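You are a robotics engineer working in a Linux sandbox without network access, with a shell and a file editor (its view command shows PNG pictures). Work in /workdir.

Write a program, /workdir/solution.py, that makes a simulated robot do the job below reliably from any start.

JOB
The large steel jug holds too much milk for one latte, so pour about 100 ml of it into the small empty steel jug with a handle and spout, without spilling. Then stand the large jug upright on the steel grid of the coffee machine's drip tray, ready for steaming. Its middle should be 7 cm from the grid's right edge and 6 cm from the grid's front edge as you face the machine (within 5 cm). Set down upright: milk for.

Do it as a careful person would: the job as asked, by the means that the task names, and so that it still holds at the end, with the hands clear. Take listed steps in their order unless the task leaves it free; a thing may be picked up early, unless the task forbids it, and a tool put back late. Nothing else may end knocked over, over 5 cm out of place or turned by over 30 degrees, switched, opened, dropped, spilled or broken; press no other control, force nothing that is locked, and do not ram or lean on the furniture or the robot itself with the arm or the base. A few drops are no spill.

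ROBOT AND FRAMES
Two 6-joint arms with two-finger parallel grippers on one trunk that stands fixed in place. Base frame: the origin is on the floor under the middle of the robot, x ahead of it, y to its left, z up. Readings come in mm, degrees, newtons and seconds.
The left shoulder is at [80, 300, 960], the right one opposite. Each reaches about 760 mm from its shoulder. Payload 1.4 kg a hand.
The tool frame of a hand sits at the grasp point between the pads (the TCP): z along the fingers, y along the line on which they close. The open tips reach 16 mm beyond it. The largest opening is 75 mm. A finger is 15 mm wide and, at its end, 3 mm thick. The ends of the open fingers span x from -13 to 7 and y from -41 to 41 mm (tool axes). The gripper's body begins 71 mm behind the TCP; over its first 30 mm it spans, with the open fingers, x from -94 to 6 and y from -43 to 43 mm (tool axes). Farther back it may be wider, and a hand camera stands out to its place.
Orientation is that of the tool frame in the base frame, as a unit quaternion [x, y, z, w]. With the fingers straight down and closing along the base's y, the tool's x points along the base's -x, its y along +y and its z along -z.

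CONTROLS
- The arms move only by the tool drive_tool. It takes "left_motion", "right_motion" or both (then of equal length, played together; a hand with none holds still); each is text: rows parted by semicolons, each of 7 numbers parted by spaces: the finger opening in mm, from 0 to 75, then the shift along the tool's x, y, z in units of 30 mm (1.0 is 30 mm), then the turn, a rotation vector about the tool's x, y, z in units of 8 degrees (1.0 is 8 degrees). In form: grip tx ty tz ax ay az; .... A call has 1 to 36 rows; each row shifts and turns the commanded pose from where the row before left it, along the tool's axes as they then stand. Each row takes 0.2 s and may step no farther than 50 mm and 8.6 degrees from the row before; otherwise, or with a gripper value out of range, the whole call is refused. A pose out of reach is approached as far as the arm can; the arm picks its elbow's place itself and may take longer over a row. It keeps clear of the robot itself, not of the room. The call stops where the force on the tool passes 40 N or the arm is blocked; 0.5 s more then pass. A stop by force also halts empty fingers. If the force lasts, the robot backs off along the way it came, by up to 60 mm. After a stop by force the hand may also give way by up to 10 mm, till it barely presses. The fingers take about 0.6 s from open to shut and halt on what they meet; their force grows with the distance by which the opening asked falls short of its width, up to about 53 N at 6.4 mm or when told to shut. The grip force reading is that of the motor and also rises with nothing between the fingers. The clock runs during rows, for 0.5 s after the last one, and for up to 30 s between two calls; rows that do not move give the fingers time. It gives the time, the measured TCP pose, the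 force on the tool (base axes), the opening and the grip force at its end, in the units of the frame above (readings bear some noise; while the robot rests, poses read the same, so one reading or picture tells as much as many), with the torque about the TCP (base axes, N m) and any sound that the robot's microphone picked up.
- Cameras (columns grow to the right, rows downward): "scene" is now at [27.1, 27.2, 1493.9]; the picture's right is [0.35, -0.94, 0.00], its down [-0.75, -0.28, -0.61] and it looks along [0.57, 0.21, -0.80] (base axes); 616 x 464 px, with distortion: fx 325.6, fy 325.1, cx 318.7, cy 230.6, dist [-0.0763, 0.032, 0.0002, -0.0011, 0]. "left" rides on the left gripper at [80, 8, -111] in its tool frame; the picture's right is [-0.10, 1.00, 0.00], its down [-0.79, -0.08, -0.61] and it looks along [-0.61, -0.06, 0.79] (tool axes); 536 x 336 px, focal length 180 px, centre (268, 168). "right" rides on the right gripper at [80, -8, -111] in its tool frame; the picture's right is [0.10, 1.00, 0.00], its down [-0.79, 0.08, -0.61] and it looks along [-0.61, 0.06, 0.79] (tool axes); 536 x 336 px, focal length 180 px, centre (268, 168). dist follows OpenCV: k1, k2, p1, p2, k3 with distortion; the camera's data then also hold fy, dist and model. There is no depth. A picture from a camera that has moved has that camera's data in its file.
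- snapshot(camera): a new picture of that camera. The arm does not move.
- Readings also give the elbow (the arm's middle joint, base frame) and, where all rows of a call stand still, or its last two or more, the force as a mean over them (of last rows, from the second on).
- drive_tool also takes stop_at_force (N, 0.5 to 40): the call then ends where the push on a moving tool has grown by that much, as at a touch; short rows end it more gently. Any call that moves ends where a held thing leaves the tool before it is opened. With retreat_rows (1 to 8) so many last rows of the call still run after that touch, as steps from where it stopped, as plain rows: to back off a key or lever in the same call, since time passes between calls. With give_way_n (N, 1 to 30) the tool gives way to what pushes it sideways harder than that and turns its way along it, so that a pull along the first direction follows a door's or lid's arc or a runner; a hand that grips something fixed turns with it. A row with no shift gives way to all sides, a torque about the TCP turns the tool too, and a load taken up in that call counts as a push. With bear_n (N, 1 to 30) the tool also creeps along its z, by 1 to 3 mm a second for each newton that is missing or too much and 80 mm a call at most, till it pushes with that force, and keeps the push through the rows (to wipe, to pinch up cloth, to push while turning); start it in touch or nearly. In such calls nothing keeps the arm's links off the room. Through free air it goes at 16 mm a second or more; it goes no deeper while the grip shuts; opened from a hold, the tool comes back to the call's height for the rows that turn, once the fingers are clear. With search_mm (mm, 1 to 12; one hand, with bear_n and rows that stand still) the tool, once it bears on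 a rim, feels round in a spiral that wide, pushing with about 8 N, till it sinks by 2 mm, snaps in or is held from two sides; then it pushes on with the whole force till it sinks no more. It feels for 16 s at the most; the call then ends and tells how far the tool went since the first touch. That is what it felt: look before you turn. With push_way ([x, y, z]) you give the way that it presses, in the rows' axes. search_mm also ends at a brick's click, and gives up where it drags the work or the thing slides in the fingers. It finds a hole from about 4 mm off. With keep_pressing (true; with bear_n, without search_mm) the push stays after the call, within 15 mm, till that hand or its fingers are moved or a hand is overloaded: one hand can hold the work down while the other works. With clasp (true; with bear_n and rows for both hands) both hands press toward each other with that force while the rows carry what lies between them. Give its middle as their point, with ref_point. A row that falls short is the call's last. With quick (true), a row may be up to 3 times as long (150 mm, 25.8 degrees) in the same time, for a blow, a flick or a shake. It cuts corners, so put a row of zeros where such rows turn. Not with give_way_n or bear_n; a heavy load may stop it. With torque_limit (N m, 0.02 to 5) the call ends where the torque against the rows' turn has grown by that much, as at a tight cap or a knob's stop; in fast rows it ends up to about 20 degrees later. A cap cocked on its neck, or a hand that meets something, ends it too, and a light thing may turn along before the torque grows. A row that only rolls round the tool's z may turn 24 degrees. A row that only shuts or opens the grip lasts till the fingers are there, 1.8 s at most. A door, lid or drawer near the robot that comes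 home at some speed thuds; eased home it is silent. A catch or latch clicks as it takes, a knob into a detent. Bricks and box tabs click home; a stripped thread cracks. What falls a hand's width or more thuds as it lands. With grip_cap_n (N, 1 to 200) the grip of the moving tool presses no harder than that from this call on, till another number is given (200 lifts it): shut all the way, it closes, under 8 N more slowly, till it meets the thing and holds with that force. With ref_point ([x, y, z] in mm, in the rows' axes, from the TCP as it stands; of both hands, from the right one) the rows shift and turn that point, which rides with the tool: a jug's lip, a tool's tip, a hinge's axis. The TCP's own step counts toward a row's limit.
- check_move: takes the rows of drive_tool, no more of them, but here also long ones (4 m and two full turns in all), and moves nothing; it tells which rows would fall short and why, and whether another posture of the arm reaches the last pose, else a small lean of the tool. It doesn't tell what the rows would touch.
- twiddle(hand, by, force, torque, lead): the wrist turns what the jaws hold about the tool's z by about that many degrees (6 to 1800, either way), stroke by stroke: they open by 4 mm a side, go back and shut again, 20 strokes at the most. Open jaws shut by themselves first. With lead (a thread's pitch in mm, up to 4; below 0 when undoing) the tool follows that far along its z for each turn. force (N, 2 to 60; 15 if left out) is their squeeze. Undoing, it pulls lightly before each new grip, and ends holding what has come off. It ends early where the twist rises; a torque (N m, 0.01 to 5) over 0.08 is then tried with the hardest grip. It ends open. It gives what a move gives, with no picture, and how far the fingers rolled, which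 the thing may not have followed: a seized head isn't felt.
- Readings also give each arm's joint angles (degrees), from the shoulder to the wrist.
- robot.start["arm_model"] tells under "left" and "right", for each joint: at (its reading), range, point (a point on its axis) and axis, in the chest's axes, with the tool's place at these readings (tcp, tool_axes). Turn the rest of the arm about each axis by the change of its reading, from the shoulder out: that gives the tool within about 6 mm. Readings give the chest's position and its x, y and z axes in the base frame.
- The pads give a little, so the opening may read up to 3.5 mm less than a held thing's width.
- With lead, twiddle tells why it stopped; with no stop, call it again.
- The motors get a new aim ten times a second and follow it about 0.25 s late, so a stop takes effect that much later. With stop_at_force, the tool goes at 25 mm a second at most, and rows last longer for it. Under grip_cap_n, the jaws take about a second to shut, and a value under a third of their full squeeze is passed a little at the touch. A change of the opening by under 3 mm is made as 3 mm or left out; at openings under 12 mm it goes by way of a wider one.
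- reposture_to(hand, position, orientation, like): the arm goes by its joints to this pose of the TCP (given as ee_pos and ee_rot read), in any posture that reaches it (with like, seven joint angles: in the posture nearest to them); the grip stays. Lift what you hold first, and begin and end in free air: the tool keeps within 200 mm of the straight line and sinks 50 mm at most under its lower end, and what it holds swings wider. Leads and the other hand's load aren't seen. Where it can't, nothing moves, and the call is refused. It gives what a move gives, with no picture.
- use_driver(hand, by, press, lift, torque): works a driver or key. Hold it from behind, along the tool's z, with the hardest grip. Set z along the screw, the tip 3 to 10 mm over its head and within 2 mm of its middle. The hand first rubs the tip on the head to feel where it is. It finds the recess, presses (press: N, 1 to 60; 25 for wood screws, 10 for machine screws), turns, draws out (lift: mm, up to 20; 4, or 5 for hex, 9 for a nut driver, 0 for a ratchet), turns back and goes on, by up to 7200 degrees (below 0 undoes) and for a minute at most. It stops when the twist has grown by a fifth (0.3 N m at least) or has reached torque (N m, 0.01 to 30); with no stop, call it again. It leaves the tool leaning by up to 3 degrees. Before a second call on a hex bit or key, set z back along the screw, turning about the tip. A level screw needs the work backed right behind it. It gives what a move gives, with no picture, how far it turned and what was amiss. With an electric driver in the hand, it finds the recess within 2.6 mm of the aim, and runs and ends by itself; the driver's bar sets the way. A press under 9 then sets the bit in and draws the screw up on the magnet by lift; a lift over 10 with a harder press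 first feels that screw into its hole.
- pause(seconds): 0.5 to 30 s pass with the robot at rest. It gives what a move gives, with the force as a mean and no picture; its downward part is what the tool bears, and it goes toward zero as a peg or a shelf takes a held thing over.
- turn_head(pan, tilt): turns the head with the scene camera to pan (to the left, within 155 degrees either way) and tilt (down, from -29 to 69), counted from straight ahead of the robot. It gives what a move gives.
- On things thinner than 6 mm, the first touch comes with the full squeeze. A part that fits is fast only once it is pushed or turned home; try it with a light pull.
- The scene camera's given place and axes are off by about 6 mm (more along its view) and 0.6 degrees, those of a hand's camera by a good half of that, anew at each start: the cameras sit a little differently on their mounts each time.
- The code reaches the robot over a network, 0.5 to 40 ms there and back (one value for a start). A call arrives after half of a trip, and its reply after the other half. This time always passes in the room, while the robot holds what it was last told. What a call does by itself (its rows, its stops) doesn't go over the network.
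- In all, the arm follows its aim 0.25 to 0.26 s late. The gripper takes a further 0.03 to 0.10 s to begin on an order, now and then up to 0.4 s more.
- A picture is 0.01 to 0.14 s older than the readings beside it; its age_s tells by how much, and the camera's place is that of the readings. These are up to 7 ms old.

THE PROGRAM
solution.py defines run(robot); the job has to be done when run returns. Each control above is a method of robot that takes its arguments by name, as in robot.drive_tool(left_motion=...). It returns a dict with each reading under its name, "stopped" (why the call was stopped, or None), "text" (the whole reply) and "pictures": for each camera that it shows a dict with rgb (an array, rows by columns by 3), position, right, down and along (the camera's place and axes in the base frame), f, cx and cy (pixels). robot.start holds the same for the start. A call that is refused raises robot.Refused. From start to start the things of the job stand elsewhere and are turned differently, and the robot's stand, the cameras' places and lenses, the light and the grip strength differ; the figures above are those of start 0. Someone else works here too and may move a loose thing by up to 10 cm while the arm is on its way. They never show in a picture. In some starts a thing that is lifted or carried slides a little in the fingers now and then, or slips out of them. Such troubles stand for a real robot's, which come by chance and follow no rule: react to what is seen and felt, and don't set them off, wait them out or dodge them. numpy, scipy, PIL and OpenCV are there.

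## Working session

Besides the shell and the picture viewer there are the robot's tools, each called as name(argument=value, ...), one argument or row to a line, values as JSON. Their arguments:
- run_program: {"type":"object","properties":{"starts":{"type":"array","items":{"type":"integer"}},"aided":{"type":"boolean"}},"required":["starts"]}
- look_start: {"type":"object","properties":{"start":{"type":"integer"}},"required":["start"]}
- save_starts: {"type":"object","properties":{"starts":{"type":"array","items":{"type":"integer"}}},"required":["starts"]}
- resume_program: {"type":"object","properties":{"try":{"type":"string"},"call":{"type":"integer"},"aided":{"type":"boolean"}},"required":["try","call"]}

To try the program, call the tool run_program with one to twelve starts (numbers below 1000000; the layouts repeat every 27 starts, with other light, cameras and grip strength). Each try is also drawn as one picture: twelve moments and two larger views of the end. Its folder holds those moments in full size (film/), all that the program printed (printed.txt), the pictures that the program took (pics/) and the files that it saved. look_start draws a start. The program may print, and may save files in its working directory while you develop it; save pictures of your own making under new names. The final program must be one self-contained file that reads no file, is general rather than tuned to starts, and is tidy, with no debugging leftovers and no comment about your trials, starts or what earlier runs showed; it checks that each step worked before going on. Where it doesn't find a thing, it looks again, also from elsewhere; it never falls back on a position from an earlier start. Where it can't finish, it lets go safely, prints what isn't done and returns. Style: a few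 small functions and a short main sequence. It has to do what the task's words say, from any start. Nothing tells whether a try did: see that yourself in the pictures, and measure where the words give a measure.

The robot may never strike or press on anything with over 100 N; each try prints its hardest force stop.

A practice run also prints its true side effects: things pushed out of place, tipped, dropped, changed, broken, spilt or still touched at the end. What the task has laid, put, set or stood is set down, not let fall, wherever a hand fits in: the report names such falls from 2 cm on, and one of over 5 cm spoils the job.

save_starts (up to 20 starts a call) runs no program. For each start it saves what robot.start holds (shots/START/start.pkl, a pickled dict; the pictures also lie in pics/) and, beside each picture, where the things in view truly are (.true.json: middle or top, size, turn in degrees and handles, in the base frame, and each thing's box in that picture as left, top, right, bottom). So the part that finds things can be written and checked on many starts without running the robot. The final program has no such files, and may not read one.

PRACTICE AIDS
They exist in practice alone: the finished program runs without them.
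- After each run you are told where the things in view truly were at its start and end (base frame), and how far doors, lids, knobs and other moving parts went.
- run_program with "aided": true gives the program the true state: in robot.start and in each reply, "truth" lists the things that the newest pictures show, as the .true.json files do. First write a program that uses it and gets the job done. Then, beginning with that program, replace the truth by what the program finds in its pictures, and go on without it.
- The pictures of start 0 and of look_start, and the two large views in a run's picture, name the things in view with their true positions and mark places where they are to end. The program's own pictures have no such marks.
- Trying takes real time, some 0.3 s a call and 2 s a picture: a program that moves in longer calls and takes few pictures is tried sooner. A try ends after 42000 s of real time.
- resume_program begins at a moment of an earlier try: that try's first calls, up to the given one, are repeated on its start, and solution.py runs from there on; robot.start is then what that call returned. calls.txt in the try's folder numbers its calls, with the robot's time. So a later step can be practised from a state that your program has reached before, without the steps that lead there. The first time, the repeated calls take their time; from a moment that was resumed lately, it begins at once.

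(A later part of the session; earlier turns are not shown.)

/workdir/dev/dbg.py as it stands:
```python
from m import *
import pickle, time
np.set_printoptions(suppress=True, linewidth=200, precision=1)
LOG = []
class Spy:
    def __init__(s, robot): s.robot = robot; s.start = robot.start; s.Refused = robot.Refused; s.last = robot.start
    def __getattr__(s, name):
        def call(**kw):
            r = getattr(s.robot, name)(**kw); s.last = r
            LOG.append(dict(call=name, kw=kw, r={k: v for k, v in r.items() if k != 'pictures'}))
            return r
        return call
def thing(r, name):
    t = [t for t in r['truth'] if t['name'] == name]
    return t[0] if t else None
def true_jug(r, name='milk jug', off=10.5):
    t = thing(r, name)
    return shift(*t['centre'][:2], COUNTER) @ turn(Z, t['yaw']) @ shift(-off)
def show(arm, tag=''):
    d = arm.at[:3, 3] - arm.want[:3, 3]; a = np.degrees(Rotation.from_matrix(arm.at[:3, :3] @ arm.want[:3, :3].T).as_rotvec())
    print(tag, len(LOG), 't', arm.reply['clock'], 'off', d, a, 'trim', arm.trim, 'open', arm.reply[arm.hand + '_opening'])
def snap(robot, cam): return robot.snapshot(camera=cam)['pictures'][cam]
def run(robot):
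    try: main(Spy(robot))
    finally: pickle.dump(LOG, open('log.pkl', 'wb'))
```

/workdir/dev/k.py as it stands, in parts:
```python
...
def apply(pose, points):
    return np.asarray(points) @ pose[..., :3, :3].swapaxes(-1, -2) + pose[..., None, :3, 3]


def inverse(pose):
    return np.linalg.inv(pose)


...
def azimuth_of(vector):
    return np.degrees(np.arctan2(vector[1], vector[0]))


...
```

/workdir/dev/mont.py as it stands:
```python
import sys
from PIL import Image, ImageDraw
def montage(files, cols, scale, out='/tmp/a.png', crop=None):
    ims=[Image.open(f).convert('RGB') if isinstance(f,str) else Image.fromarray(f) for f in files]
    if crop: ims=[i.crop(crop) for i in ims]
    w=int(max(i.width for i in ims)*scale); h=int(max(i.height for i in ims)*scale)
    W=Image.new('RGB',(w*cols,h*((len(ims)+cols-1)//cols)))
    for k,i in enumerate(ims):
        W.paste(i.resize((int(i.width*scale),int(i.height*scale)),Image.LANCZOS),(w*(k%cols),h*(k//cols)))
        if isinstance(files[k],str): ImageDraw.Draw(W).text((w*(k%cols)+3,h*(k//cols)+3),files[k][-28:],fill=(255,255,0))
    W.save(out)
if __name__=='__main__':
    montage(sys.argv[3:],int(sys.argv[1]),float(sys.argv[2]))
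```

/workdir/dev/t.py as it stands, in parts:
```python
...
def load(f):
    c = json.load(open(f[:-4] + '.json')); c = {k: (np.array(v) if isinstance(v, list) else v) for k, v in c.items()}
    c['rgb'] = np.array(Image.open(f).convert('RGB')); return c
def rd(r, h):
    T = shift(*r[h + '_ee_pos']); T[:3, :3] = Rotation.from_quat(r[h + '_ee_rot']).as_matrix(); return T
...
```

```bash
cd /workdir/dev; cat spy.py lg.py t.py
```

```text
import pickle, time
np.set_printoptions(suppress=True, linewidth=200, precision=1)
LOG = []
class Spy:
    def __init__(s, robot): s.robot = robot; s.start = robot.start; s.Refused = robot.Refused
    def __getattr__(s, name):
        def call(**kw):
            r = getattr(s.robot, name)(**kw)
            LOG.append(dict(call=name, kw=kw, r={k: v for k, v in r.items() if k != 'pictures'}))
            return r
        return call
def _wrap(owner, name, what):
    f = owner[name] if isinstance(owner, dict) else getattr(owner, name)
    def g(*a, **k):
        LOG.append(dict(call='>' + name)); out = f(*a, **k); LOG.append(dict(call='<' + name, **what(a, out))); return out
    if isinstance(owner, dict): owner[name] = g
    else: setattr(owner, name, g)
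_wrap(View, 'fit', lambda a, o: dict(shape=a[1].__name__, guess=a[2], spread=a[3], pose=o[0], match=o[1]))
_wrap(globals(), 'milk_volume', lambda a, o: dict(jug=a[1], out=o))
_wrap(globals(), 'find_jugs', lambda a, o: dict(machine=a[1], out=o))
_wrap(globals(), 'plan_grasp', lambda a, o: dict(risk=o[0], grasp=o[1] and grasp_index(o[1]), station=o[2]))
_wrap(globals(), 'tip', lambda a, o: dict(args=a[1:], reached=o, small=a[0].room.small))
for _n in ('pick_up', 'set_down', 'stand_on_grid', 'stand_aside'): _wrap(globals(), _n, lambda a, o: dict(target=a[0].target, tool=a[0].hold and a[0].hold.tool.copy(), offset=a[0].hold and a[0].hold.offset.copy()))
_run = run
def run(robot):
    try: _run(Spy(robot))
    finally: pickle.dump(LOG, open('log.pkl', 'wb'))
from t import *
import sys
def events(run):
    L=pickle.load(open(run+'/log.pkl','rb')); fs=sorted(f for f in glob.glob(run+'/pics/*.png') if not os.path.basename(f).startswith('000')); k=-1; last=None; inside=0; tr=None
    for e in L:
        c=e['call']
        if c=='snapshot': k+=1; tr=e['r'].get('truth')
        elif 'r' in e and 'left_ee_pos' in e['r']: last=e['r']
        if c=='>find_jugs': inside=1
        if c=='<find_jugs': inside=0
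        if inside: continue
        yield e,(fs[k] if k>=0 else None),last,tr
def tj(tr,name='milk jug'):
    t=[t for t in tr or [] if t['name']==name]
    return f"true {t[0]['centre']} {t[0]['yaw']} {t[0]['tilt']}" if t else ''
def cen(J): return f"{apply(J,[[10.5,0,55]])[0].round()} {yaw_of(J):.0f} {np.degrees(np.arccos(min(1,J[2,2]/np.linalg.norm(J[:3,2])))):.1f}"
if __name__=='__main__':
  for run in sys.argv[1:]:
    print('==',run)
    for e,f,m,tr in events('../runs/'+run):
        c=e['call']; n=f and os.path.basename(f)[:5]
        if c=='<fit' and e['shape']!='machine_outline': print(n,e['shape'][:4],f"m {e['match']:.2f} d",(mid(e['pose'])-mid(e['guess'])).round(),rv(inverse(e['guess'])@e['pose']).round(),cen(e['pose']),tj(tr) if e['shape'][0]=='b' else '')
        if c=='<find_jugs': print(n,'survey',[f'{cen(J)} m {s:.2f}' for J,s in e['out']],tj(tr))
        if c=='<milk_volume': print(n,'MILK %.0f %.3f'%e['out'])
        if c=='<plan_grasp': print('plan %.1f'%e['risk'],e['grasp'],e['station'] is not None and cen(e['station']))
        if c=='<tip': print('tip',np.round(e['args'],1),'reached %.1f'%e['reached'])
        if c in('>set_down','>stand_on_grid','>stand_aside'): print(c)
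        if c=='drive_tool':
            r=e['r']; h=[k for k in e['kw'] if 'motion' in k][0][:-7]
            if r['stopped'] or any('reach' in k or 'sound' in k for k in r): print('STOP',r['clock'],r['stopped'],[(k,r[k]) for k in r if 'reach' in k or 'sound' in k],r[h+'_ee_pos'],r[h+'_joint angles'])
            rows=e['kw'][h+'_motion'].split(';')
            if len(rows)==5 and rows[0][:3]=='0.0': print('shut',r[h+'_opening'],r[h+'_finger_force'])
from v import *
from dbg import *
import json, glob, os
from PIL import Image
from mont import montage
def load(f):
    c = json.load(open(f[:-4] + '.json')); c = {k: (np.array(v) if isinstance(v, list) else v) for k, v in c.items()}
    c['rgb'] = np.array(Image.open(f).convert('RGB')); return c
def rd(r, h):
    T = shift(*r[h + '_ee_pos']); T[:3, :3] = Rotation.from_quat(r[h + '_ee_rot']).as_matrix(); return T
def shots(run):
    """(picture file, snapshot reply, last move reply)"""
    L = pickle.load(open(run + '/log.pkl', 'rb')); fs = sorted(f for f in glob.glob(run + '/pics/*.png') if not os.path.basename(f).startswith('000')); out = []; last = None
    for e in L:
        if e['call'] == 'snapshot': out.append((fs[len(out)], e['r'], last))
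        elif 'left_ee_pos' in e['r']: last = e['r']
    return out
def draw(pic, ptsets, z=4, size=None, centre=None, gamma=.8):
    us = [project(pic, p) for p in ptsets]; u = np.vstack(us)
    if size is None: size = int((u.max(0) - u.min(0)).max() + 24)
    c = (((u.min(0) + u.max(0)) / 2 if centre is None else np.array(centre)) - size / 2).astype(int)
    if z > 20: z = z / size
    im = np.array(Image.fromarray(pic['rgb']).crop((*c, *(c + size))).point(lambda v: 255 * (v / 255) ** gamma).resize((int(size * z), int(size * z)), Image.BICUBIC))
    for uu, col in zip(us, [(255, 0, 0), (0, 255, 0), (0, 120, 255), (255, 255, 0)] * 5):
        for q in (uu - c + .5) * z - .5: cv2.circle(im, tuple(int(a) for a in q * 8), 9, col, -1, cv2.LINE_AA, 3)
    return im
def rv(A): return np.degrees(Rotation.from_matrix(A[:3, :3]).as_rotvec())
def mid(J): return apply(J, [[0, 0, 70.]])[0]
def project(pic, p):
    v = View.__new__(View); v.picture = pic; v.eye = np.array(pic['position'], float); return np.stack(v.pixels(p), -1)
def ol(view, shape, T): return apply(T, shape(view.eye_in(T))[0])
def yaw_of(T): return np.degrees(np.arctan2(T[1, 0], T[0, 0]))
def truth(s): return dict(truth=json.load(open(f'/workdir/shots/{s % 27}/pics/000_scene.true.json'))['things'])
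```

```bash
cd /workdir/dev; ls ../runs; ls ../runs/008_start22 ../runs/008_start22/film ../runs/008_start22/pics | head -100; python lg.py 008_start22; cat ../runs/008_start22/printed.txt
```

```text
003_start0
004_start14
005_start0
006_start0
006_start1
006_start10
006_start11
006_start2
006_start3
006_start4
006_start5
006_start6
006_start7
006_start8
006_start9
007_start22
008_start22
008_start3
../runs/008_start22:
calls.txt
film
film.png
log.pkl
pics
printed.txt
solution.py

../runs/008_start22/film:
00_0s.png
01_25s.png
02_41s.png
03_52s.png
04_74s.png
05_86s.png
06_108s.png
07_128s.png
08_150s.png
09_170s.png
10_199s.png
11_228s.png

../runs/008_start22/pics:
000_left.json
000_left.png
000_right.json
000_right.png
000_scene.json
000_scene.png
006_scene.json
006_scene.png
011_left.json
011_left.png
016_left.json
016_left.png
027_scene.json
027_scene.png
031_scene.json
031_scene.png
035_scene.json
035_scene.png
047_scene.json
047_scene.png
051_scene.json
051_scene.png
055_scene.json
055_scene.png
064_scene.json
064_scene.png
067_scene.json
067_scene.png
069_scene.json
069_scene.png
077_scene.json
077_scene.png
080_scene.json
080_scene.png
082_scene.json
082_scene.png
090_scene.json
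090_scene.png
094_scene.json
094_scene.png
098_scene.json
098_scene.png
102_scene.json
102_scene.png
104_scene.json
104_scene.png
121_scene.json
121_scene.png
== 008_start22
006_s survey ['[484. 314. 945.] 13 0.0 m 0.40', '[579.  -1. 955.] 68 0.0 m 0.42'] true [571.0, 6.0, 955.0] 68.0 0
plan 2.5 0 False
011_l jug_ m 0.39 d [  7.  11. -12.] [ 3. -0. -1.] [585.  10. 943.] 66 3.2 
016_l jug_ m 0.31 d [-1. -0.  0.] [-0.  1.  1.] [584.  10. 943.] 67 2.9 
shut 2.8 53.4
027_s bare m 0.54 d [ -1.   1. -10.] [ 0. -2. -0.] [ 274.   11. 1144.] 23 1.8 true [272.0, 16.0, 1146.0] 22.0 4
027_s MILK 282 0.112
031_s jug_ m 0.37 d [ 3. -2.  0.] [ 0.  0. -3.] [488. 312. 945.] 10 0.0 
031_s bare m 0.43 d [0. 7. 0.] [-0.  0. -0.] [ 468.  387. 1076.] 96 0.5 true [464.0, 391.0, 1075.0] 95.0 2
035_s jug_ m 0.38 d [4. 1. 0.] [0. 0. 2.] [488. 315. 945.] 14 0.0 
035_s bare m 0.48 d [2. 6. 1.] [1. 0. 2.] [ 469.  406. 1055.] 99 39.2 true [465.0, 409.0, 1055.0] 97.0 38
tip [ 39.4  56.7 211.5] reached 56.3
047_s bare m 0.53 d [ -2. -13.  -7.] [-1.  1. -1.] [ 271.   -2. 1141.] 23 1.0 true [270.0, 4.0, 1142.0] 21.0 2
047_s MILK 228 0.146
051_s jug_ m 0.34 d [ 4. -0.  0.] [0. 0. 1.] [488. 314. 945.] 13 0.0 
051_s bare m 0.41 d [-12.  -6.  -0.] [-2. -0. -7.] [ 459.  375. 1075.] 89 1.6 true [456.0, 377.0, 1074.0] 85.0 3
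055_s jug_ m 0.35 d [4. 1. 0.] [0. 0. 1.] [488. 315. 945.] 14 0.0 
055_s bare m 0.42 d [1. 2. 0.] [ 1.  0. -1.] [ 469.  402. 1051.] 95 43.8 true [464.0, 407.0, 1052.0] 94.0 42
tip [ 44.3  60.3 181.5] reached 60.1
064_s bare m 0.53 d [-2. -4. -6.] [-1. -1. -7.] [ 273.    9. 1141.] 17 0.4 true [270.0, 15.0, 1142.0] 18.0 2
064_s MILK 195 0.118
067_s jug_ m 0.34 d [ 3. -1.  0.] [ 0.  0. -2.] [488. 313. 945.] 10 0.0 
067_s bare m 0.42 d [-10.  -2.  -0.] [-1. -0. -6.] [ 460.  380. 1078.] 90 1.2 true [457.0, 382.0, 1078.0] 86.0 4
069_s jug_ m 0.33 d [4. 0. 0.] [ 0.  0. -2.] [489. 314. 945.] 11 0.0 
069_s bare m 0.39 d [0. 3. 0.] [1. 0. 1.] [ 467.  405. 1054.] 97 46.4 true [461.0, 408.0, 1056.0] 94.0 45
tip [ 47.1  61.3 181.5] reached 60.9
077_s bare m 0.51 d [  0.   6. -11.] [ -2.   0. -12.] [ 275.   14. 1137.] 12 1.7 true [270.0, 19.0, 1144.0] 10.0 2
077_s MILK 198 0.101
080_s jug_ m 0.34 d [ 3. -1.  0.] [0. 0. 0.] [488. 313. 945.] 13 0.0 
080_s bare m 0.40 d [-12.  -5.  -0.] [-2.  0. -7.] [ 458.  375. 1077.] 89 2.0 true [456.0, 376.0, 1077.0] 82.0 4
082_s jug_ m 0.35 d [5. 3. 0.] [ 0.  0. -6.] [490. 316. 945.] 7 0.0 
082_s bare m 0.37 d [-0. -1. -0.] [-0.  0. -0.] [ 468.  400. 1052.] 96 46.8 true [463.0, 405.0, 1052.0] 90.0 45
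tip [ 46.9  62.3 181.5] reached 61.8
090_s bare m 0.53 d [ 7.  6. -6.] [ 0.  0. -5.] [ 282.   19. 1143.] 19 0.8 true [278.0, 25.0, 1147.0] 18.0 1
090_s MILK 175 0.094
>stand_on_grid
094_s bare m 0.26 d [15. -8.  1.] [ 0. -0. -3.] [ 647.  127. 1095.] 118 0.3 true [629.0, 123.0, 1093.0] 114.0 5
098_s survey ['[475. 317. 945.] 177 0.0 m 0.32'] true [259.0, 563.0, 1125.0] 119.0 2
>stand_on_grid
102_s bare m 0.28 d [15. -5.  0.] [ 1.  0. -4.] [ 648.  130. 1095.] 117 0.6 true [633.0, 130.0, 1093.0] 122.0 5
104_s bare m 0.32 d [ 1. -5.  0.] [-0.  1. -1.] [ 663.  126. 1066.] 120 1.0 true [647.0, 129.0, 1064.0] 125.0 5
>set_down
shut 2.8 53.4
121_s jug_ m 0.21 d [ 3. 32.  0.] [ 0.  0. -9.] [ 787.  167. 1016.] 112 0.0 
poured 54 ml so far
poured 86 ml so far
poured 84 ml so far
poured 106 ml so far
Looking again: the jug isn't seen in the hand
Not done: the large jug isn't seen standing on the grid.
```

```bash
cd /workdir/dev; cut -c1-200 ../runs/008_start22/calls.txt | tail -40
```

```text
60 143.3 s drive_tool
61 144.2 s drive_tool
62 144.2 s snapshot
63 149.5 s drive_tool
64 149.5 s snapshot
65 151.8 s drive_tool
66 159.3 s drive_tool
67 164.7 s drive_tool
68 168.6 s drive_tool
69 170.1 s pause
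70 170.2 s snapshot
71 176.8 s drive_tool
72 177.9 s drive_tool
73 178.9 s drive_tool
74 178.9 s snapshot
75 185.7 s drive_tool
76 186.7 s turn_head
77 187.7 s pause
78 187.7 s snapshot
79 195.5 s drive_tool
80 196.6 s drive_tool
81 197.6 s drive_tool
82 197.6 s snapshot
83 199.1 s drive_tool
84 199.2 s snapshot
85 200.5 s drive_tool
86 205.1 s drive_tool
87 206.1 s drive_tool
88 207.1 s drive_tool
89 208.0 s drive_tool
90 208.9 s drive_tool
91 210.5 s drive_tool
92 213.6 s drive_tool
93 215.3 s drive_tool
94 216.7 s drive_tool
95 218.0 s drive_tool
96 219.5 s drive_tool
97 227.3 s drive_tool
98 228.4 s drive_tool
99 228.4 s snapshot
```

```bash
cd /workdir/dev; cat > seq.py <<'E'
from t import *
import sys
L=pickle.load(open('../runs/'+sys.argv[1]+'/log.pkl','rb')); n=0; a,b=int(sys.argv[2]),int(sys.argv[3])
for e in L:
    if 'r' not in e:
        if a<=n<=b and e['call'][0]=='>' and e['call']!='>fit': print(e['call'])
        continue
    n+=1
    if not a<=n<=b: continue
    r=e['r']
    if e['call']=='drive_tool':
        h=[k for k in e['kw'] if 'motion' in k][0][:-7]; rows=e['kw'][h+'_motion'].split(';'); T=rd(r,h)
        t=[t for t in r.get('truth',[]) if t['name']=='milk jug']
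        print(n,r['clock'],h[0],len(rows),rows[-1].split()[0][:4],r[h+'_ee_pos'],'z',T[:3,2].round(2),'y',T[:3,1].round(2),'F',r[h+'_contact_force'],r[h+'_opening'],r['stopped'] or '',[(k,r[k]) for k in r if 'reach' in k or 'sound' in k] or '',(t[0]['centre'],t[0]['yaw'],t[0]['tilt']) if t else '')
    else:
        t=[t for t in r.get('truth',[]) if t['name']=='milk jug']
        print(n,e['call'],e['kw'],(t[0]['centre'],t[0]['yaw'],t[0]['tilt']) if t else '')
E
python seq.py 008_start22 82 99
```

```text
82 snapshot {'camera': 'scene'} ([633.0, 130.0, 1093.0], 122.0, 5)
83 199.1 l 4 0.00 [646.1, 174.8, 1094.0] z [ 0.6  0.8 -0. ] y [ 0. -0. -1.] F [-5.0, 1.9, -4.2] 2.8   ([647.0, 129.0, 1064.0], 125.0, 5)
84 snapshot {'camera': 'scene'} ([647.0, 129.0, 1064.0], 125.0, 5)
85 200.5 l 3 0.00 [644.9, 178.7, 1095.8] z [ 0.6  0.8 -0. ] y [ 0. -0. -1.] F [-6.0, 2.3, -3.2] 2.8   ([646.0, 134.0, 1065.0], 127.0, 4)
86 205.1 l 20 0.00 [740.4, 184.7, 1054.4] z [ 0.6  0.8 -0. ] y [ 0.1 -0.1 -1. ] F [-2.9, -0.6, 7.2] 2.8   ([755.0, 140.0, 1020.0], 128.0, 7)
>set_down
87 206.1 l 2 0.00 [743.9, 186.8, 1051.6] z [ 0.6  0.8 -0. ] y [ 0.1 -0.1 -1. ] F [3.1, -4.6, 10.0] 2.8   ([757.0, 141.0, 1020.0], 127.0, 9)
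88 207.1 l 2 0.00 [745.2, 186.1, 1052.4] z [ 0.6  0.8 -0. ] y [ 0.1 -0.1 -1. ] F [-6.5, 0.0, 10.8] 2.8   ([759.0, 141.0, 1020.0], 127.0, 8)
89 208.0 l 2 0.00 [746.2, 187.0, 1052.0] z [ 0.6  0.8 -0. ] y [ 0.1 -0.1 -1. ] F [0.2, -2.8, 10.0] 2.8   ([759.0, 141.0, 1020.0], 127.0, 8)
90 208.9 l 2 0.00 [746.5, 187.2, 1051.9] z [ 0.6  0.8 -0. ] y [ 0.1 -0.1 -1. ] F [-0.1, -3.9, 10.1] 2.8   ([759.0, 141.0, 1020.0], 126.0, 8)
91 210.5 l 5 0.00 [746.9, 187.1, 1051.6] z [ 0.6  0.8 -0. ] y [ 0.1 -0.1 -1. ] F [-4.9, -0.8, 10.6] 2.8   ([760.0, 141.0, 1020.0], 126.0, 8)
92 213.6 l 13 0.00 [749.2, 188.4, 1048.5] z [ 0.6  0.8 -0. ] y [ 0.1 -0.1 -1. ] F [-2.0, -1.8, 14.4] 2.8   ([762.0, 142.0, 1020.0], 126.0, 9)
93 215.3 l 5 42.0 [752.8, 190.4, 1029.2] z [ 0.6  0.8 -0. ] y [ 0.  -0.1 -1. ] F [-5.3, 0.6, 10.9] 42.3   ([764.0, 146.0, 1020.0], 121.0, 10)
94 216.7 l 4 42.0 [727.0, 167.6, 1026.3] z [ 0.6  0.8 -0. ] y [ 0.1 -0.1 -1. ] F [8.0, -0.6, 10.7] 43.0   ([752.0, 145.0, 1022.0], 142.0, 17)
95 218.0 l 4 42.0 [705.3, 138.0, 1034.5] z [ 0.6  0.8 -0. ] y [-0.1  0.  -1. ] F [-6.7, 5.4, 6.0] 42.6   ([744.0, 134.0, 1025.0], 155.0, 25)
96 219.5 l 5 42.0 [629.1, 129.3, 999.1] z [ 0.6  0.8 -0. ] y [-0.4  0.2 -0.9] F [-4.3, 8.7, -0.9] 41.6   ([691.0, 123.0, 1013.0], 141.0, 69)
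97 227.3 l 36 42.0 [241.9, 544.8, 1128.7] z [ 0.3  0.5 -0.8] y [-0.8  0.6 -0. ] F [3.6, 2.0, 4.4] 41.9   ([583.0, 47.0, 955.0], 147.0, 180)
98 228.4 l 3 42.0 [226.3, 540.5, 1130.0] z [ 0.3  0.5 -0.8] y [-0.8  0.6 -0. ] F [2.2, 1.5, 2.3] 41.9   ([583.0, 47.0, 955.0], 147.0, 180)
99 snapshot {'camera': 'scene'} ([583.0, 47.0, 955.0], 147.0, 180)
```

```bash
cd /workdir/dev; cat > rel.py <<'E'
from t import *
import sys
L=pickle.load(open('../runs/'+sys.argv[1]+'/log.pkl','rb')); n=0
for e in L:
    if 'r' not in e: continue
    n+=1; r=e['r']
    if e['call']=='drive_tool':
        h=[k for k in e['kw'] if 'motion' in k][0][:-7]; rows=e['kw'][h+'_motion'].split(';'); T=rd(r,h)
        t=[t for t in r.get('truth',[]) if t['name']=='milk jug']
        if t and float(rows[-1].split()[0])==0:
            t=t[0]; az=azimuth_of(T[:3,2]); c=apply(inverse(T),[t['centre']])[0]
            print(n,r['clock'],len(rows),'az %.0f'%az,'rel yaw %.0f'%((t['yaw']-az+180)%360-180),'tilt',t['tilt'],'read tilt %.1f'%np.degrees(np.arccos(abs(T[2,1]))),'pitch %.1f'%np.degrees(np.arcsin(-T[2,2])),'c',c.round(),r[h+'_opening'],r[h+'_finger_force'],r[h+'_joint angles'])
E
python rel.py 008_start22
```

```text
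15 30.5 5 az -21 rel yaw 87 tilt 1 read tilt 2.1 pitch 2.1 c [ 50.  28. -10.] 2.8 53.4 [20.6, 36.7, 0.0, 112.6, -57.2, 89.4, 90.2]
16 33.4 12 az -21 rel yaw 87 tilt 1 read tilt 3.3 pitch 3.3 c [ 50.  31. -10.] 2.8 53.4 [20.3, 35.6, 0.0, 112.0, -54.4, 88.8, 90.5]
17 34.4 2 az -22 rel yaw 88 tilt 1 read tilt 2.6 pitch 2.6 c [50. 32. -9.] 2.8 52.6 [20.4, 34.3, 0.0, 111.9, -53.6, 88.8, 90.2]
18 36.3 7 az -22 rel yaw 88 tilt 2 read tilt 2.2 pitch 2.2 c [49. 32. -8.] 2.8 52.6 [20.3, 22.6, 0.0, 103.1, -33.6, 88.7, 90.1]
19 39.8 15 az -65 rel yaw 87 tilt 4 read tilt 1.9 pitch 1.8 c [52. 36.  3.] 2.8 53.3 [21.6, -22.3, 0.0, 129.3, -14.5, 46.7, 88.6]
22 45.9 18 az 7 rel yaw 87 tilt 2 read tilt 2.4 pitch 1.7 c [ 39.  30. -11.] 2.8 53.2 [-32.8, -7.7, 0.0, 137.0, -37.4, 64.4, 91.0]
23 46.8 2 az 7 rel yaw 88 tilt 2 read tilt 2.8 pitch 1.7 c [ 38.  31. -11.] 2.8 53.1 [-32.7, -7.4, 0.0, 137.6, -38.3, 64.7, 91.4]
25 51.5 19 az 9 rel yaw 88 tilt 38 read tilt 36.6 pitch 1.0 c [27. 36. -9.] 2.8 53.0 [-26.3, -11.6, 0.0, 137.0, -34.4, 72.7, 53.2]
26 52.4 2 az 9 rel yaw 88 tilt 38 read tilt 37.1 pitch 0.5 c [27. 35. -9.] 2.8 53.1 [-26.4, -12.3, 0.0, 137.0, -34.2, 72.2, 52.8]
28 54.9 8 az 6 rel yaw 88 tilt 39 read tilt 37.2 pitch 1.0 c [29. 34. -9.] 2.8 53.1 [-26.5, -10.6, 0.0, 141.2, -39.4, 69.6, 52.4]
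29 55.8 2 az 6 rel yaw 87 tilt 39 read tilt 37.3 pitch 1.2 c [29. 34. -9.] 2.8 52.8 [-26.6, -9.9, 0.0, 141.2, -39.8, 69.0, 52.2]
30 63.6 36 az 6 rel yaw 85 tilt 55 read tilt 54.3 pitch 3.3 c [ 25.  39. -10.] 2.8 52.9 [-20.4, -13.3, 0.0, 140.7, -33.9, 75.8, 34.9]
31 64.3 1 az 6 rel yaw 85 tilt 55 read tilt 54.3 pitch 3.3 c [ 25.  39. -10.] 2.8 53.0 [-20.4, -13.3, 0.0, 140.7, -33.9, 75.8, 34.9]
32 69.3 22 az 5 rel yaw 87 tilt 3 read tilt 1.7 pitch 0.9 c [ 40.  31. -10.] 2.8 52.9 [-31.4, -7.3, 0.0, 139.6, -41.3, 63.5, 90.9]
33 73.4 18 az -67 rel yaw 87 tilt 1 read tilt 3.5 pitch 1.7 c [54. 37.  4.] 2.8 53.1 [23.1, -19.7, 0.0, 130.5, -18.3, 46.0, 91.4]
34 74.3 2 az -67 rel yaw 88 tilt 2 read tilt 2.9 pitch 1.4 c [53. 37.  4.] 2.8 53.0 [23.4, -20.1, 0.0, 130.0, -18.1, 46.9, 91.3]
37 80.4 18 az 5 rel yaw 80 tilt 3 read tilt 1.6 pitch 0.4 c [ 41.  30. -19.] 2.8 53.0 [-31.8, -8.2, 0.0, 138.5, -39.9, 63.1, 91.4]
38 81.3 2 az 5 rel yaw 80 tilt 3 read tilt 2.5 pitch 0.8 c [ 41.  31. -19.] 2.8 53.4 [-31.8, -7.2, 0.0, 138.7, -40.6, 63.3, 91.9]
40 86.4 21 az 12 rel yaw 82 tilt 42 read tilt 41.2 pitch -1.8 c [ 26.  36. -18.] 2.8 53.5 [-22.7, -11.4, 0.0, 139.0, -39.5, 79.3, 49.3]
41 87.3 2 az 12 rel yaw 82 tilt 42 read tilt 41.5 pitch -2.2 c [ 25.  36. -18.] 2.8 52.9 [-22.3, -11.8, 0.0, 139.5, -40.0, 80.0, 48.8]
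43 89.6 7 az 12 rel yaw 83 tilt 43 read tilt 42.4 pitch -4.1 c [ 27.  34. -18.] 2.8 52.9 [-22.2, -10.0, 0.0, 144.5, -48.7, 79.8, 48.5]
44 97.3 36 az 11 rel yaw 83 tilt 58 read tilt 57.7 pitch -4.5 c [ 23.  39. -18.] 2.8 53.0 [-16.9, -11.6, 0.0, 145.0, -48.0, 83.8, 33.0]
45 102.5 23 az 13 rel yaw 80 tilt 3 read tilt 1.7 pitch 0.9 c [ 39.  29. -19.] 2.8 52.8 [-27.6, -9.3, 0.0, 141.3, -41.1, 75.4, 91.3]
46 106.6 18 az -59 rel yaw 77 tilt 2 read tilt 3.0 pitch 1.4 c [ 54.  36. -10.] 2.8 52.8 [24.9, -24.0, 0.0, 132.7, -17.0, 55.7, 91.7]
49 112.7 18 az 13 rel yaw 72 tilt 3 read tilt 2.0 pitch 0.6 c [ 35.  30. -27.] 2.8 53.4 [-27.7, -10.2, 0.0, 139.8, -39.0, 74.9, 91.7]
50 113.6 2 az 13 rel yaw 73 tilt 4 read tilt 2.0 pitch 0.6 c [ 35.  29. -27.] 2.8 53.2 [-28.0, -9.6, 0.0, 140.1, -39.9, 74.8, 91.7]
52 118.9 22 az 16 rel yaw 78 tilt 45 read tilt 44.0 pitch -8.1 c [ 20.  35. -26.] 2.8 52.4 [-19.2, -10.0, 0.0, 143.6, -51.7, 87.1, 47.0]
54 121.2 7 az 15 rel yaw 78 tilt 45 read tilt 44.3 pitch -8.6 c [ 20.  34. -25.] 2.8 52.8 [-19.2, -6.6, 0.0, 146.7, -58.7, 85.7, 47.0]
55 128.3 33 az 13 rel yaw 78 tilt 59 read tilt 58.4 pitch -9.7 c [ 18.  38. -26.] 2.8 53.0 [-14.8, -7.9, 0.0, 147.0, -58.8, 88.1, 32.5]
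56 133.5 23 az 18 rel yaw 65 tilt 4 read tilt 2.3 pitch 0.1 c [ 35.  29. -36.] 2.8 52.9 [-24.7, -9.4, 0.0, 141.3, -41.8, 83.3, 92.2]
57 137.4 17 az -54 rel yaw 64 tilt 2 read tilt 3.0 pitch 1.2 c [ 52.  35. -26.] 2.8 52.6 [28.1, -24.8, 0.0, 133.4, -17.3, 64.0, 92.2]
60 143.3 17 az 18 rel yaw 64 tilt 5 read tilt 2.4 pitch -0.6 c [ 35.  29. -37.] 2.8 52.5 [-24.2, -10.8, 0.0, 140.5, -40.2, 83.5, 92.3]
61 144.2 2 az 18 rel yaw 64 tilt 4 read tilt 2.3 pitch 0.3 c [ 34.  30. -37.] 2.8 53.5 [-24.1, -10.1, 0.0, 141.0, -40.5, 83.9, 92.3]
63 149.5 22 az 21 rel yaw 69 tilt 45 read tilt 44.3 pitch -12.5 c [ 19.  35. -35.] 2.8 53.2 [-15.9, -5.3, 0.0, 145.1, -62.3, 95.0, 46.1]
65 151.8 7 az 22 rel yaw 69 tilt 44 read tilt 44.1 pitch -12.1 c [ 20.  34. -36.] 2.8 53.1 [-15.7, -1.8, 0.0, 147.6, -67.9, 95.9, 46.0]
66 159.3 35 az 18 rel yaw 71 tilt 59 read tilt 59.3 pitch -15.4 c [ 17.  39. -35.] 2.8 53.0 [-12.1, -1.6, 0.0, 148.0, -71.8, 95.9, 30.4]
67 164.7 24 az 25 rel yaw 65 tilt 3 read tilt 2.4 pitch 1.7 c [ 33.  28. -38.] 2.8 53.0 [-20.5, -9.7, 0.0, 139.8, -38.4, 95.0, 91.8]
68 168.6 17 az -47 rel yaw 65 tilt 1 read tilt 3.4 pitch 2.7 c [ 50.  34. -28.] 2.8 53.1 [29.7, -27.8, 0.0, 132.9, -12.2, 73.0, 91.3]
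71 176.8 29 az 50 rel yaw 64 tilt 5 read tilt 3.1 pitch 2.5 c [ 29.  32. -42.] 2.8 53.2 [27.8, 32.8, 0.0, 80.2, -11.0, 167.7, 103.5]
72 177.9 3 az 50 rel yaw 64 tilt 5 read tilt 3.1 pitch 2.5 c [ 29.  32. -42.] 2.8 52.4 [27.8, 32.8, 0.0, 80.2, -11.0, 167.7, 103.5]
73 178.9 2 az 51 rel yaw 63 tilt 5 read tilt 3.4 pitch 2.5 c [ 28.  32. -42.] 2.8 53.0 [27.5, 33.9, 0.0, 78.1, -10.2, 167.8, 103.8]
75 185.7 30 az 55 rel yaw 64 tilt 2 read tilt 3.2 pitch 2.5 c [ 22.  31. -32.] 2.8 53.0 [-70.6, -32.2, 0.0, 140.5, -15.7, 74.1, 91.3]
79 195.5 30 az 50 rel yaw 72 tilt 4 read tilt 3.2 pitch 2.9 c [ 28.  32. -35.] 2.8 53.0 [27.3, 32.8, 0.0, 79.7, -9.4, 167.2, 104.0]
80 196.6 3 az 50 rel yaw 72 tilt 4 read tilt 3.2 pitch 2.9 c [ 28.  32. -35.] 2.8 52.5 [27.3, 32.8, 0.0, 79.7, -9.4, 167.2, 104.0]
81 197.6 2 az 50 rel yaw 72 tilt 5 read tilt 3.3 pitch 2.3 c [ 26.  32. -34.] 2.8 53.2 [27.4, 33.9, 0.0, 78.6, -11.8, 167.6, 102.7]
83 199.1 4 az 54 rel yaw 71 tilt 5 read tilt 2.6 pitch 1.8 c [ 27.  32. -35.] 2.8 53.3 [27.3, 39.9, 0.0, 75.4, -13.8, 170.9, 103.2]
85 200.5 3 az 55 rel yaw 72 tilt 4 read tilt 1.9 pitch 1.5 c [ 26.  32. -35.] 2.8 53.1 [27.1, 40.0, 0.0, 74.9, -13.8, 172.1, 102.2]
86 205.1 20 az 56 rel yaw 72 tilt 7 read tilt 4.4 pitch 1.0 c [ 34.  38. -29.] 2.8 52.5 [22.6, 73.0, 0.0, 25.5, -3.4, 168.9, 99.3]
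87 206.1 2 az 55 rel yaw 72 tilt 9 read tilt 5.7 pitch 0.8 c [ 34.  35. -30.] 2.8 52.7 [22.1, 72.3, 0.0, 28.3, -6.7, 167.4, 99.4]
88 207.1 2 az 55 rel yaw 72 tilt 8 read tilt 4.3 pitch 1.1 c [ 35.  36. -28.] 2.8 53.2 [22.1, 73.5, 0.0, 24.7, -3.1, 167.1, 99.3]
89 208.0 2 az 55 rel yaw 72 tilt 8 read tilt 4.9 pitch 1.1 c [ 34.  36. -30.] 2.8 53.4 [22.0, 73.0, 0.0, 26.2, -4.6, 166.6, 99.2]
90 208.9 2 az 55 rel yaw 71 tilt 8 read tilt 4.9 pitch 1.0 c [ 34.  35. -30.] 2.8 53.2 [21.9, 72.9, 0.0, 26.6, -5.3, 166.5, 98.9]
91 210.5 5 az 55 rel yaw 71 tilt 8 read tilt 4.9 pitch 1.0 c [ 35.  35. -29.] 2.8 53.4 [21.9, 73.0, 0.0, 26.5, -5.4, 166.5, 98.8]
92 213.6 13 az 54 rel yaw 72 tilt 9 read tilt 5.3 pitch 0.6 c [ 35.  32. -30.] 2.8 52.9 [21.7, 73.7, 0.0, 26.7, -8.0, 166.1, 97.6]
```

```bash
cd /workdir/dev; python rel.py 008_start3; python lg.py 008_start3 | head -50; ls ../runs/007_start22/pics | grep png | tr '\n' ' '
```

```text
20 34.9 5 az 60 rel yaw 51 tilt 0 read tilt 0.2 pitch 0.2 c [ 40.  48. -11.] 0.0 38.9 [26.5, 31.7, 0.0, 117.7, -59.3, 56.9, -90.0]
40 71.7 5 az -56 rel yaw 77 tilt 1 read tilt 2.0 pitch -1.6 c [29. 57.  6.] 2.7 49.8 [10.3, 52.9, 0.0, 77.3, -42.4, 44.5, 90.4]
41 74.8 13 az -56 rel yaw 77 tilt 2 read tilt 0.7 pitch -0.7 c [29. 61.  6.] 2.7 50.3 [10.3, 52.6, 0.0, 76.2, -39.8, 44.5, 90.5]
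42 75.7 2 az -56 rel yaw 77 tilt 2 read tilt 0.7 pitch -0.7 c [29. 62.  6.] 2.7 50.1 [10.3, 52.4, 0.0, 76.2, -39.5, 44.5, 90.5]
43 76.6 2 az -56 rel yaw 77 tilt 1 read tilt 1.9 pitch -1.5 c [29. 62.  6.] 2.7 49.4 [10.3, 51.2, 0.0, 76.1, -39.3, 44.5, 90.3]
44 78.5 7 az -56 rel yaw 79 tilt 2 read tilt 1.6 pitch -1.3 c [31. 63.  9.] 2.7 49.6 [10.3, 44.6, 0.0, 64.8, -21.1, 44.5, 90.3]
45 83.6 23 az -66 rel yaw 79 tilt 2 read tilt 1.7 pitch -1.3 c [33. 61.  9.] 2.7 49.7 [28.5, -26.3, 0.0, 128.2, -13.6, 52.5, 90.0]
48 88.8 14 az -16 rel yaw 79 tilt 3 read tilt 2.7 pitch -2.0 c [43. 61. 13.] 2.7 49.9 [-10.8, -20.2, 0.0, 142.9, -35.0, 62.9, 89.3]
50 93.5 19 az -21 rel yaw 83 tilt 40 read tilt 40.3 pitch -10.3 c [50. 61.  9.] 2.7 50.1 [-8.5, -19.4, 0.0, 146.0, -48.3, 60.7, 56.6]
52 95.9 8 az -22 rel yaw 84 tilt 41 read tilt 40.7 pitch -10.5 c [50. 60.  9.] 2.7 49.8 [-7.0, -17.8, 0.0, 151.9, -56.1, 61.7, 56.2]
53 103.6 36 az -25 rel yaw 85 tilt 58 read tilt 57.8 pitch -12.0 c [54. 57.  9.] 2.7 50.5 [-2.8, -21.8, 0.0, 152.1, -53.8, 62.5, 39.4]
54 104.3 1 az -25 rel yaw 85 tilt 58 read tilt 57.8 pitch -12.0 c [54. 57.  9.] 2.7 50.0 [-2.8, -21.8, 0.0, 152.1, -53.8, 62.5, 39.4]
55 109.2 22 az -17 rel yaw 79 tilt 3 read tilt 4.5 pitch -4.1 c [47. 61. 10.] 2.7 50.0 [-9.1, -20.8, 0.0, 145.6, -39.3, 64.2, 90.0]
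56 112.6 14 az -64 rel yaw 80 tilt 2 read tilt 3.1 pitch -3.0 c [44. 62.  9.] 2.7 50.0 [30.0, -28.8, 0.0, 132.6, -17.3, 56.1, 91.0]
57 113.5 2 az -65 rel yaw 80 tilt 2 read tilt 3.3 pitch -3.1 c [45. 62. 10.] 2.7 49.3 [29.9, -29.1, 0.0, 132.0, -16.7, 55.5, 91.0]
60 121.4 28 az 30 rel yaw 80 tilt 8 read tilt 3.9 pitch -3.0 c [56. 65.  9.] 2.7 50.1 [24.5, 15.0, 0.0, 108.5, -38.6, 144.5, 83.3]
61 122.5 3 az 30 rel yaw 80 tilt 8 read tilt 3.9 pitch -3.0 c [56. 65.  9.] 2.7 50.1 [24.5, 15.0, 0.0, 108.5, -38.6, 144.5, 83.3]
62 123.5 2 az 31 rel yaw 79 tilt 7 read tilt 3.9 pitch -3.6 c [56. 65.  9.] 2.7 50.2 [24.3, 15.2, 0.0, 107.4, -38.8, 144.7, 83.3]
64 125.2 5 az 35 rel yaw 80 tilt 7 read tilt 3.5 pitch -3.2 c [57. 65.  9.] 2.7 50.0 [22.0, 23.1, 0.0, 102.7, -41.6, 146.9, 83.7]
66 132.0 30 az 55 rel yaw 78 tilt 2 read tilt 3.6 pitch -3.4 c [59. 64.  4.] 2.7 49.7 [-69.9, -31.9, 0.0, 146.5, -28.1, 75.6, 89.6]
70 141.7 30 az 35 rel yaw 76 tilt 7 read tilt 3.6 pitch -3.0 c [55. 64.  6.] 2.7 50.2 [24.2, 15.8, 0.0, 107.3, -39.0, 149.5, 82.9]
71 142.8 3 az 35 rel yaw 76 tilt 7 read tilt 3.7 pitch -3.1 c [56. 64.  6.] 2.7 50.0 [24.2, 15.8, 0.0, 107.2, -39.0, 149.6, 82.9]
72 143.7 2 az 36 rel yaw 76 tilt 7 read tilt 3.6 pitch -3.4 c [56. 65.  5.] 2.7 50.0 [24.1, 16.3, 0.0, 106.4, -39.2, 150.0, 83.1]
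74 145.7 6 az 34 rel yaw 76 tilt 7 read tilt 3.7 pitch -3.4 c [56. 65.  4.] 2.7 50.2 [18.4, 19.2, 0.0, 106.5, -41.4, 142.6, 84.1]
75 146.6 2 az 33 rel yaw 76 tilt 7 read tilt 3.6 pitch -3.4 c [56. 65.  5.] 2.7 50.1 [18.2, 19.4, 0.0, 106.8, -41.6, 141.4, 84.4]
77 148.4 5 az 34 rel yaw 76 tilt 8 read tilt 4.5 pitch -3.4 c [55. 65.  7.] 2.7 50.1 [21.9, 24.5, 0.0, 101.0, -41.6, 145.8, 82.0]
78 152.7 19 az 35 rel yaw 75 tilt 8 read tilt 4.9 pitch -4.4 c [57. 66.  4.] 2.7 49.8 [17.4, 52.7, 0.0, 62.2, -32.1, 141.8, 82.1]
79 153.6 2 az 34 rel yaw 76 tilt 8 read tilt 4.9 pitch -4.3 c [57. 66.  4.] 2.7 50.2 [17.3, 52.9, 0.0, 61.6, -31.5, 141.7, 82.2]
80 154.5 2 az 35 rel yaw 75 tilt 8 read tilt 4.7 pitch -3.9 c [57. 66.  5.] 2.7 49.9 [17.4, 53.0, 0.0, 61.1, -30.6, 141.9, 82.3]
81 155.4 2 az 35 rel yaw 75 tilt 8 read tilt 4.7 pitch -3.9 c [57. 66.  5.] 2.7 50.5 [17.4, 53.0, 0.0, 61.0, -30.5, 141.9, 82.3]
82 156.3 2 az 35 rel yaw 75 tilt 8 read tilt 5.0 pitch -4.2 c [57. 66.  5.] 2.7 50.4 [17.4, 53.2, 0.0, 61.0, -31.0, 141.9, 82.1]
83 157.8 5 az 35 rel yaw 75 tilt 7 read tilt 5.0 pitch -4.6 c [57. 66.  5.] 2.7 50.0 [17.4, 53.6, 0.0, 61.2, -32.3, 141.9, 82.1]
84 160.8 12 az 35 rel yaw 76 tilt 7 read tilt 5.1 pitch -4.8 c [57. 63.  5.] 2.7 50.1 [17.4, 53.9, 0.0, 61.8, -33.5, 142.0, 82.1]
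== 008_start3
006_s survey ['[426. 140. 945.] -47 0.0 m 0.46', '[589. -40. 955.] 129 0.0 m 0.40'] true [576.0, -39.0, 955.0] 131.0 0
plan 5.8 8 [ 487. -160.  955.] 48 0.0
010_r jug_ m 0.45 d [-9.  5.  8.] [0. 1. 1.] [580. -35. 963.] 130 1.3 
017_r jug_ m 0.40 d [-7.  4. -1.] [ 0. -1. -4.] [574. -31. 962.] 126 0.6 
shut 0.0 38.9
034_s survey ['[426. 140. 945.] -47 0.0 m 0.46', '[630.  24. 955.] 22 0.0 m 0.39'] true [619.0, 22.0, 955.0] 22.0 0
plan 3.6 1 False
040_l jug_ m 0.38 d [-23.  -5.  17.] [-2. -2.  0.] [608.  18. 972.] 23 2.2 
045_l jug_ m 0.32 d [-7.  8. -0.] [ 1.  0. -1.] [602.  26. 972.] 21 1.7 
shut 2.7 49.8
058_s bare m 0.52 d [-1. -9. -8.] [ 1.  0. -2.] [ 276.   -1. 1143.] 10 1.2 true [264.0, -2.0, 1149.0] 13.0 2
058_s MILK 283 0.150
060_s jug_ m 0.44 d [ 0. -2.  0.] [0. 0. 0.] [427. 138. 945.] -47 0.0 
060_s bare m 0.44 d [-0.  3. -1.] [1. 0. 0.] [ 453.  211. 1074.] 60 1.5 true [447.0, 213.0, 1072.0] 63.0 3
062_s jug_ m 0.45 d [ 0. -1.  0.] [0. 0. 0.] [427. 139. 945.] -47 0.0 
062_s bare m 0.47 d [6. 6. 1.] [ 0. -0. -0.] [ 471.  230. 1053.] 60 38.3 true [461.0, 233.0, 1053.0] 62.0 40
tip [ 39.3  56.5 212.8] reached 55.8
072_s bare m 0.49 d [-16. -18.  -7.] [-1. -1.  3.] [ 260.   -8. 1142.] 15 1.1 true [247.0, -8.0, 1145.0] 15.0 2
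072_s MILK 179 0.182
>stand_on_grid
077_s bare m 0.33 d [ -5. -17.  -1.] [-0. -1. -5.] [ 636.  123. 1091.] 103 0.9 true [630.0, 141.0, 1085.0] 110.0 7
shut 2.7 50.0
079_s bare m 0.25 d [  3. -18.  -1.] [ 0. -1. -4.] [ 672.  123. 1064.] 103 1.6 true [663.0, 160.0, 1058.0] 115.0 7
084_s survey ['[427. 140. 945.] -48 0.0 m 0.44'] true [311.0, 575.0, 1085.0] 133.0 2
>stand_on_grid
089_s bare m 0.28 d [  9. -29.   0.] [-1.  1.  3.] [ 648.  109. 1089.] 111 0.3 true [630.0, 157.0, 1083.0] 112.0 7
092_s bare m 0.32 d [-14.  32.  -1.] [ 0.  2. -1.] [ 658.  169. 1068.] 107 2.1 true [654.0, 184.0, 1062.0] 109.0 7
shut 2.7 50.1
>set_down
shut 2.7 50.0
STOP 162.5 None [('left hand out of reach, approached as far as the arm can', "row 1 (row 1: the arm can't take that pose from this posture; short by 0.0 mm and 4.0 degrees)")] [748.9, 192.6, 1087.1] [17.5, 53.8, 0.0, 61.8, -33.5, 142.2, 82.1]
110_s survey ['[427. 140. 945.] -47 0.0 m 0.43', '[ 645. -298.  955.] 5 0.0 m 0.26'] true [786.0, 159.0, 1016.0] 114.0 0
113_s survey ['[425. 137. 945.] -47 0.0 m 0.44', '[695. 274. 955.] 93 0.0 m 0.26'] true [786.0, 159.0, 1016.0] 114.0 0
116_s survey ['[426. 144. 945.] -49 0.0 m 0.46', '[ 634. -303.  955.] -50 0.0 m 0.26'] true [786.0, 159.0, 1016.0] 114.0 0
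119_s survey ['[428. 141. 945.] -48 0.0 m 0.44', '[ 641. -310.  955.] -50 0.0 m 0.26'] true [786.0, 159.0, 1016.0] 114.0 0
122_s survey ['[427. 140. 945.] -49 0.0 m 0.43', '[702. 281. 955.] 105 0.0 m 0.26'] true [786.0, 159.0, 1016.0] 114.0 0
125_s survey ['[425. 137. 945.] -48 0.0 m 0.44', '[ 633. -315.  955.] -48 0.0 m 0.28'] true [786.0, 159.0, 1016.0] 114.0 0
plan 9.9 11 [ 430. -249.  955.] -12 0.0
129_r jug_ m 0.29 d [ 34. -19.  16.] [-5.  8.  2.] [ 665. -333.  970.] -46 9.1 
132_r jug_ m 0.15 d [1. 0. 1.] [-1. -0.  1.] [ 666. -333.  971.] -46 9.7 
138_s survey ['[427. 140. 945.] -49 0.0 m 0.43', '[ 637. -308.  955.] -49 0.0 m 0.26'] true [786.0, 159.0, 1016.0] 114.0 0
141_s survey ['[426. 137. 945.] -48 0.0 m 0.44', '[696. 275. 955.] 99 0.0 m 0.27'] true [786.0, 159.0, 1016.0] 114.0 0
plan inf None False
144_s survey ['[427. 140. 945.] -47 0.0 m 0.44', '[ 634. -309.  955.] -63 0.0 m 0.26'] true [786.0, 159.0, 1016.0] 114.0 0
147_s survey ['[425. 136. 945.] -48 0.0 m 0.44', '[689. 271. 955.] 87 0.0 m 0.25'] true [786.0, 159.0, 1016.0] 114.0 0
150_s survey ['[426. 144. 945.] -49 0.0 m 0.45', '[ 634. -302.  955.] -51 0.0 m 0.27'] true [786.0, 159.0, 1016.0] 114.0 0
153_s survey ['[428. 141. 945.] -48 0.0 m 0.44', '[ 641. -310.  955.] -50 0.0 m 0.27'] true [786.0, 159.0, 1016.0] 114.0 0
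plan 7.1 11 [ 430. -244.  955.] -12 0.0
156_r jug_ m 0.31 d [ 20. -18.  19.] [-6.  7.  4.] [ 658. -327.  972.] -47 9.6 
000_left.png 000_right.png 000_scene.png 005_scene.png 010_left.png 014_left.png 019_left.png 020_scene.png 022_left.png 023_scene.png 029_left.png 030_scene.png 037_left.png 038_scene.png 044_left.png 045_scene.png 051_left.png 052_scene.png 056_left.png 057_scene.png 059_scene.png 062_left.png 063_scene.png 065_scene.png 066_left.png 067_scene.png 069_scene.png 070_left.png 071_scene.png 073_scene.png 074_left.png 075_scene.png 077_scene.png 081_left.png 082_scene.png 084_scene.png 085_left.png 086_scene.png 088_left.png 089_scene.png 094_left.png 095_scene.png 102_left.png 103_scene.png 108_left.png 109_scene.png 112_left.png 113_scene.png 116_left.png 120_scene.png 
```

```bash
cd /workdir/dev; cat mont.py; python - <<'E'
from t import *
r='../runs/007_start22/pics/'
ims=[np.array(Image.open(r+f+'_left.png').convert('RGB').resize((804,504),Image.BICUBIC)) for f in ['029','044','056','094','102','108']]
Image.fromarray(np.vstack([np.hstack(ims[i:i+2]) for i in (0,2,4)])).save('/tmp/a.png')
E
```

```text
import sys
from PIL import Image, ImageDraw
def montage(files, cols, scale, out='/tmp/a.png', crop=None):
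    ims=[Image.open(f).convert('RGB') if isinstance(f,str) else Image.fromarray(f) for f in files]
    if crop: ims=[i.crop(crop) for i in ims]
    w=int(max(i.width for i in ims)*scale); h=int(max(i.height for i in ims)*scale)
    W=Image.new('RGB',(w*cols,h*((len(ims)+cols-1)//cols)))
    for k,i in enumerate(ims):
        W.paste(i.resize((int(i.width*scale),int(i.height*scale)),Image.LANCZOS),(w*(k%cols),h*(k//cols)))
        if isinstance(files[k],str): ImageDraw.Draw(W).text((w*(k%cols)+3,h*(k//cols)+3),files[k][-28:],fill=(255,255,0))
    W.save(out)
if __name__=='__main__':
    montage(sys.argv[3:],int(sys.argv[1]),float(sys.argv[2]))
```

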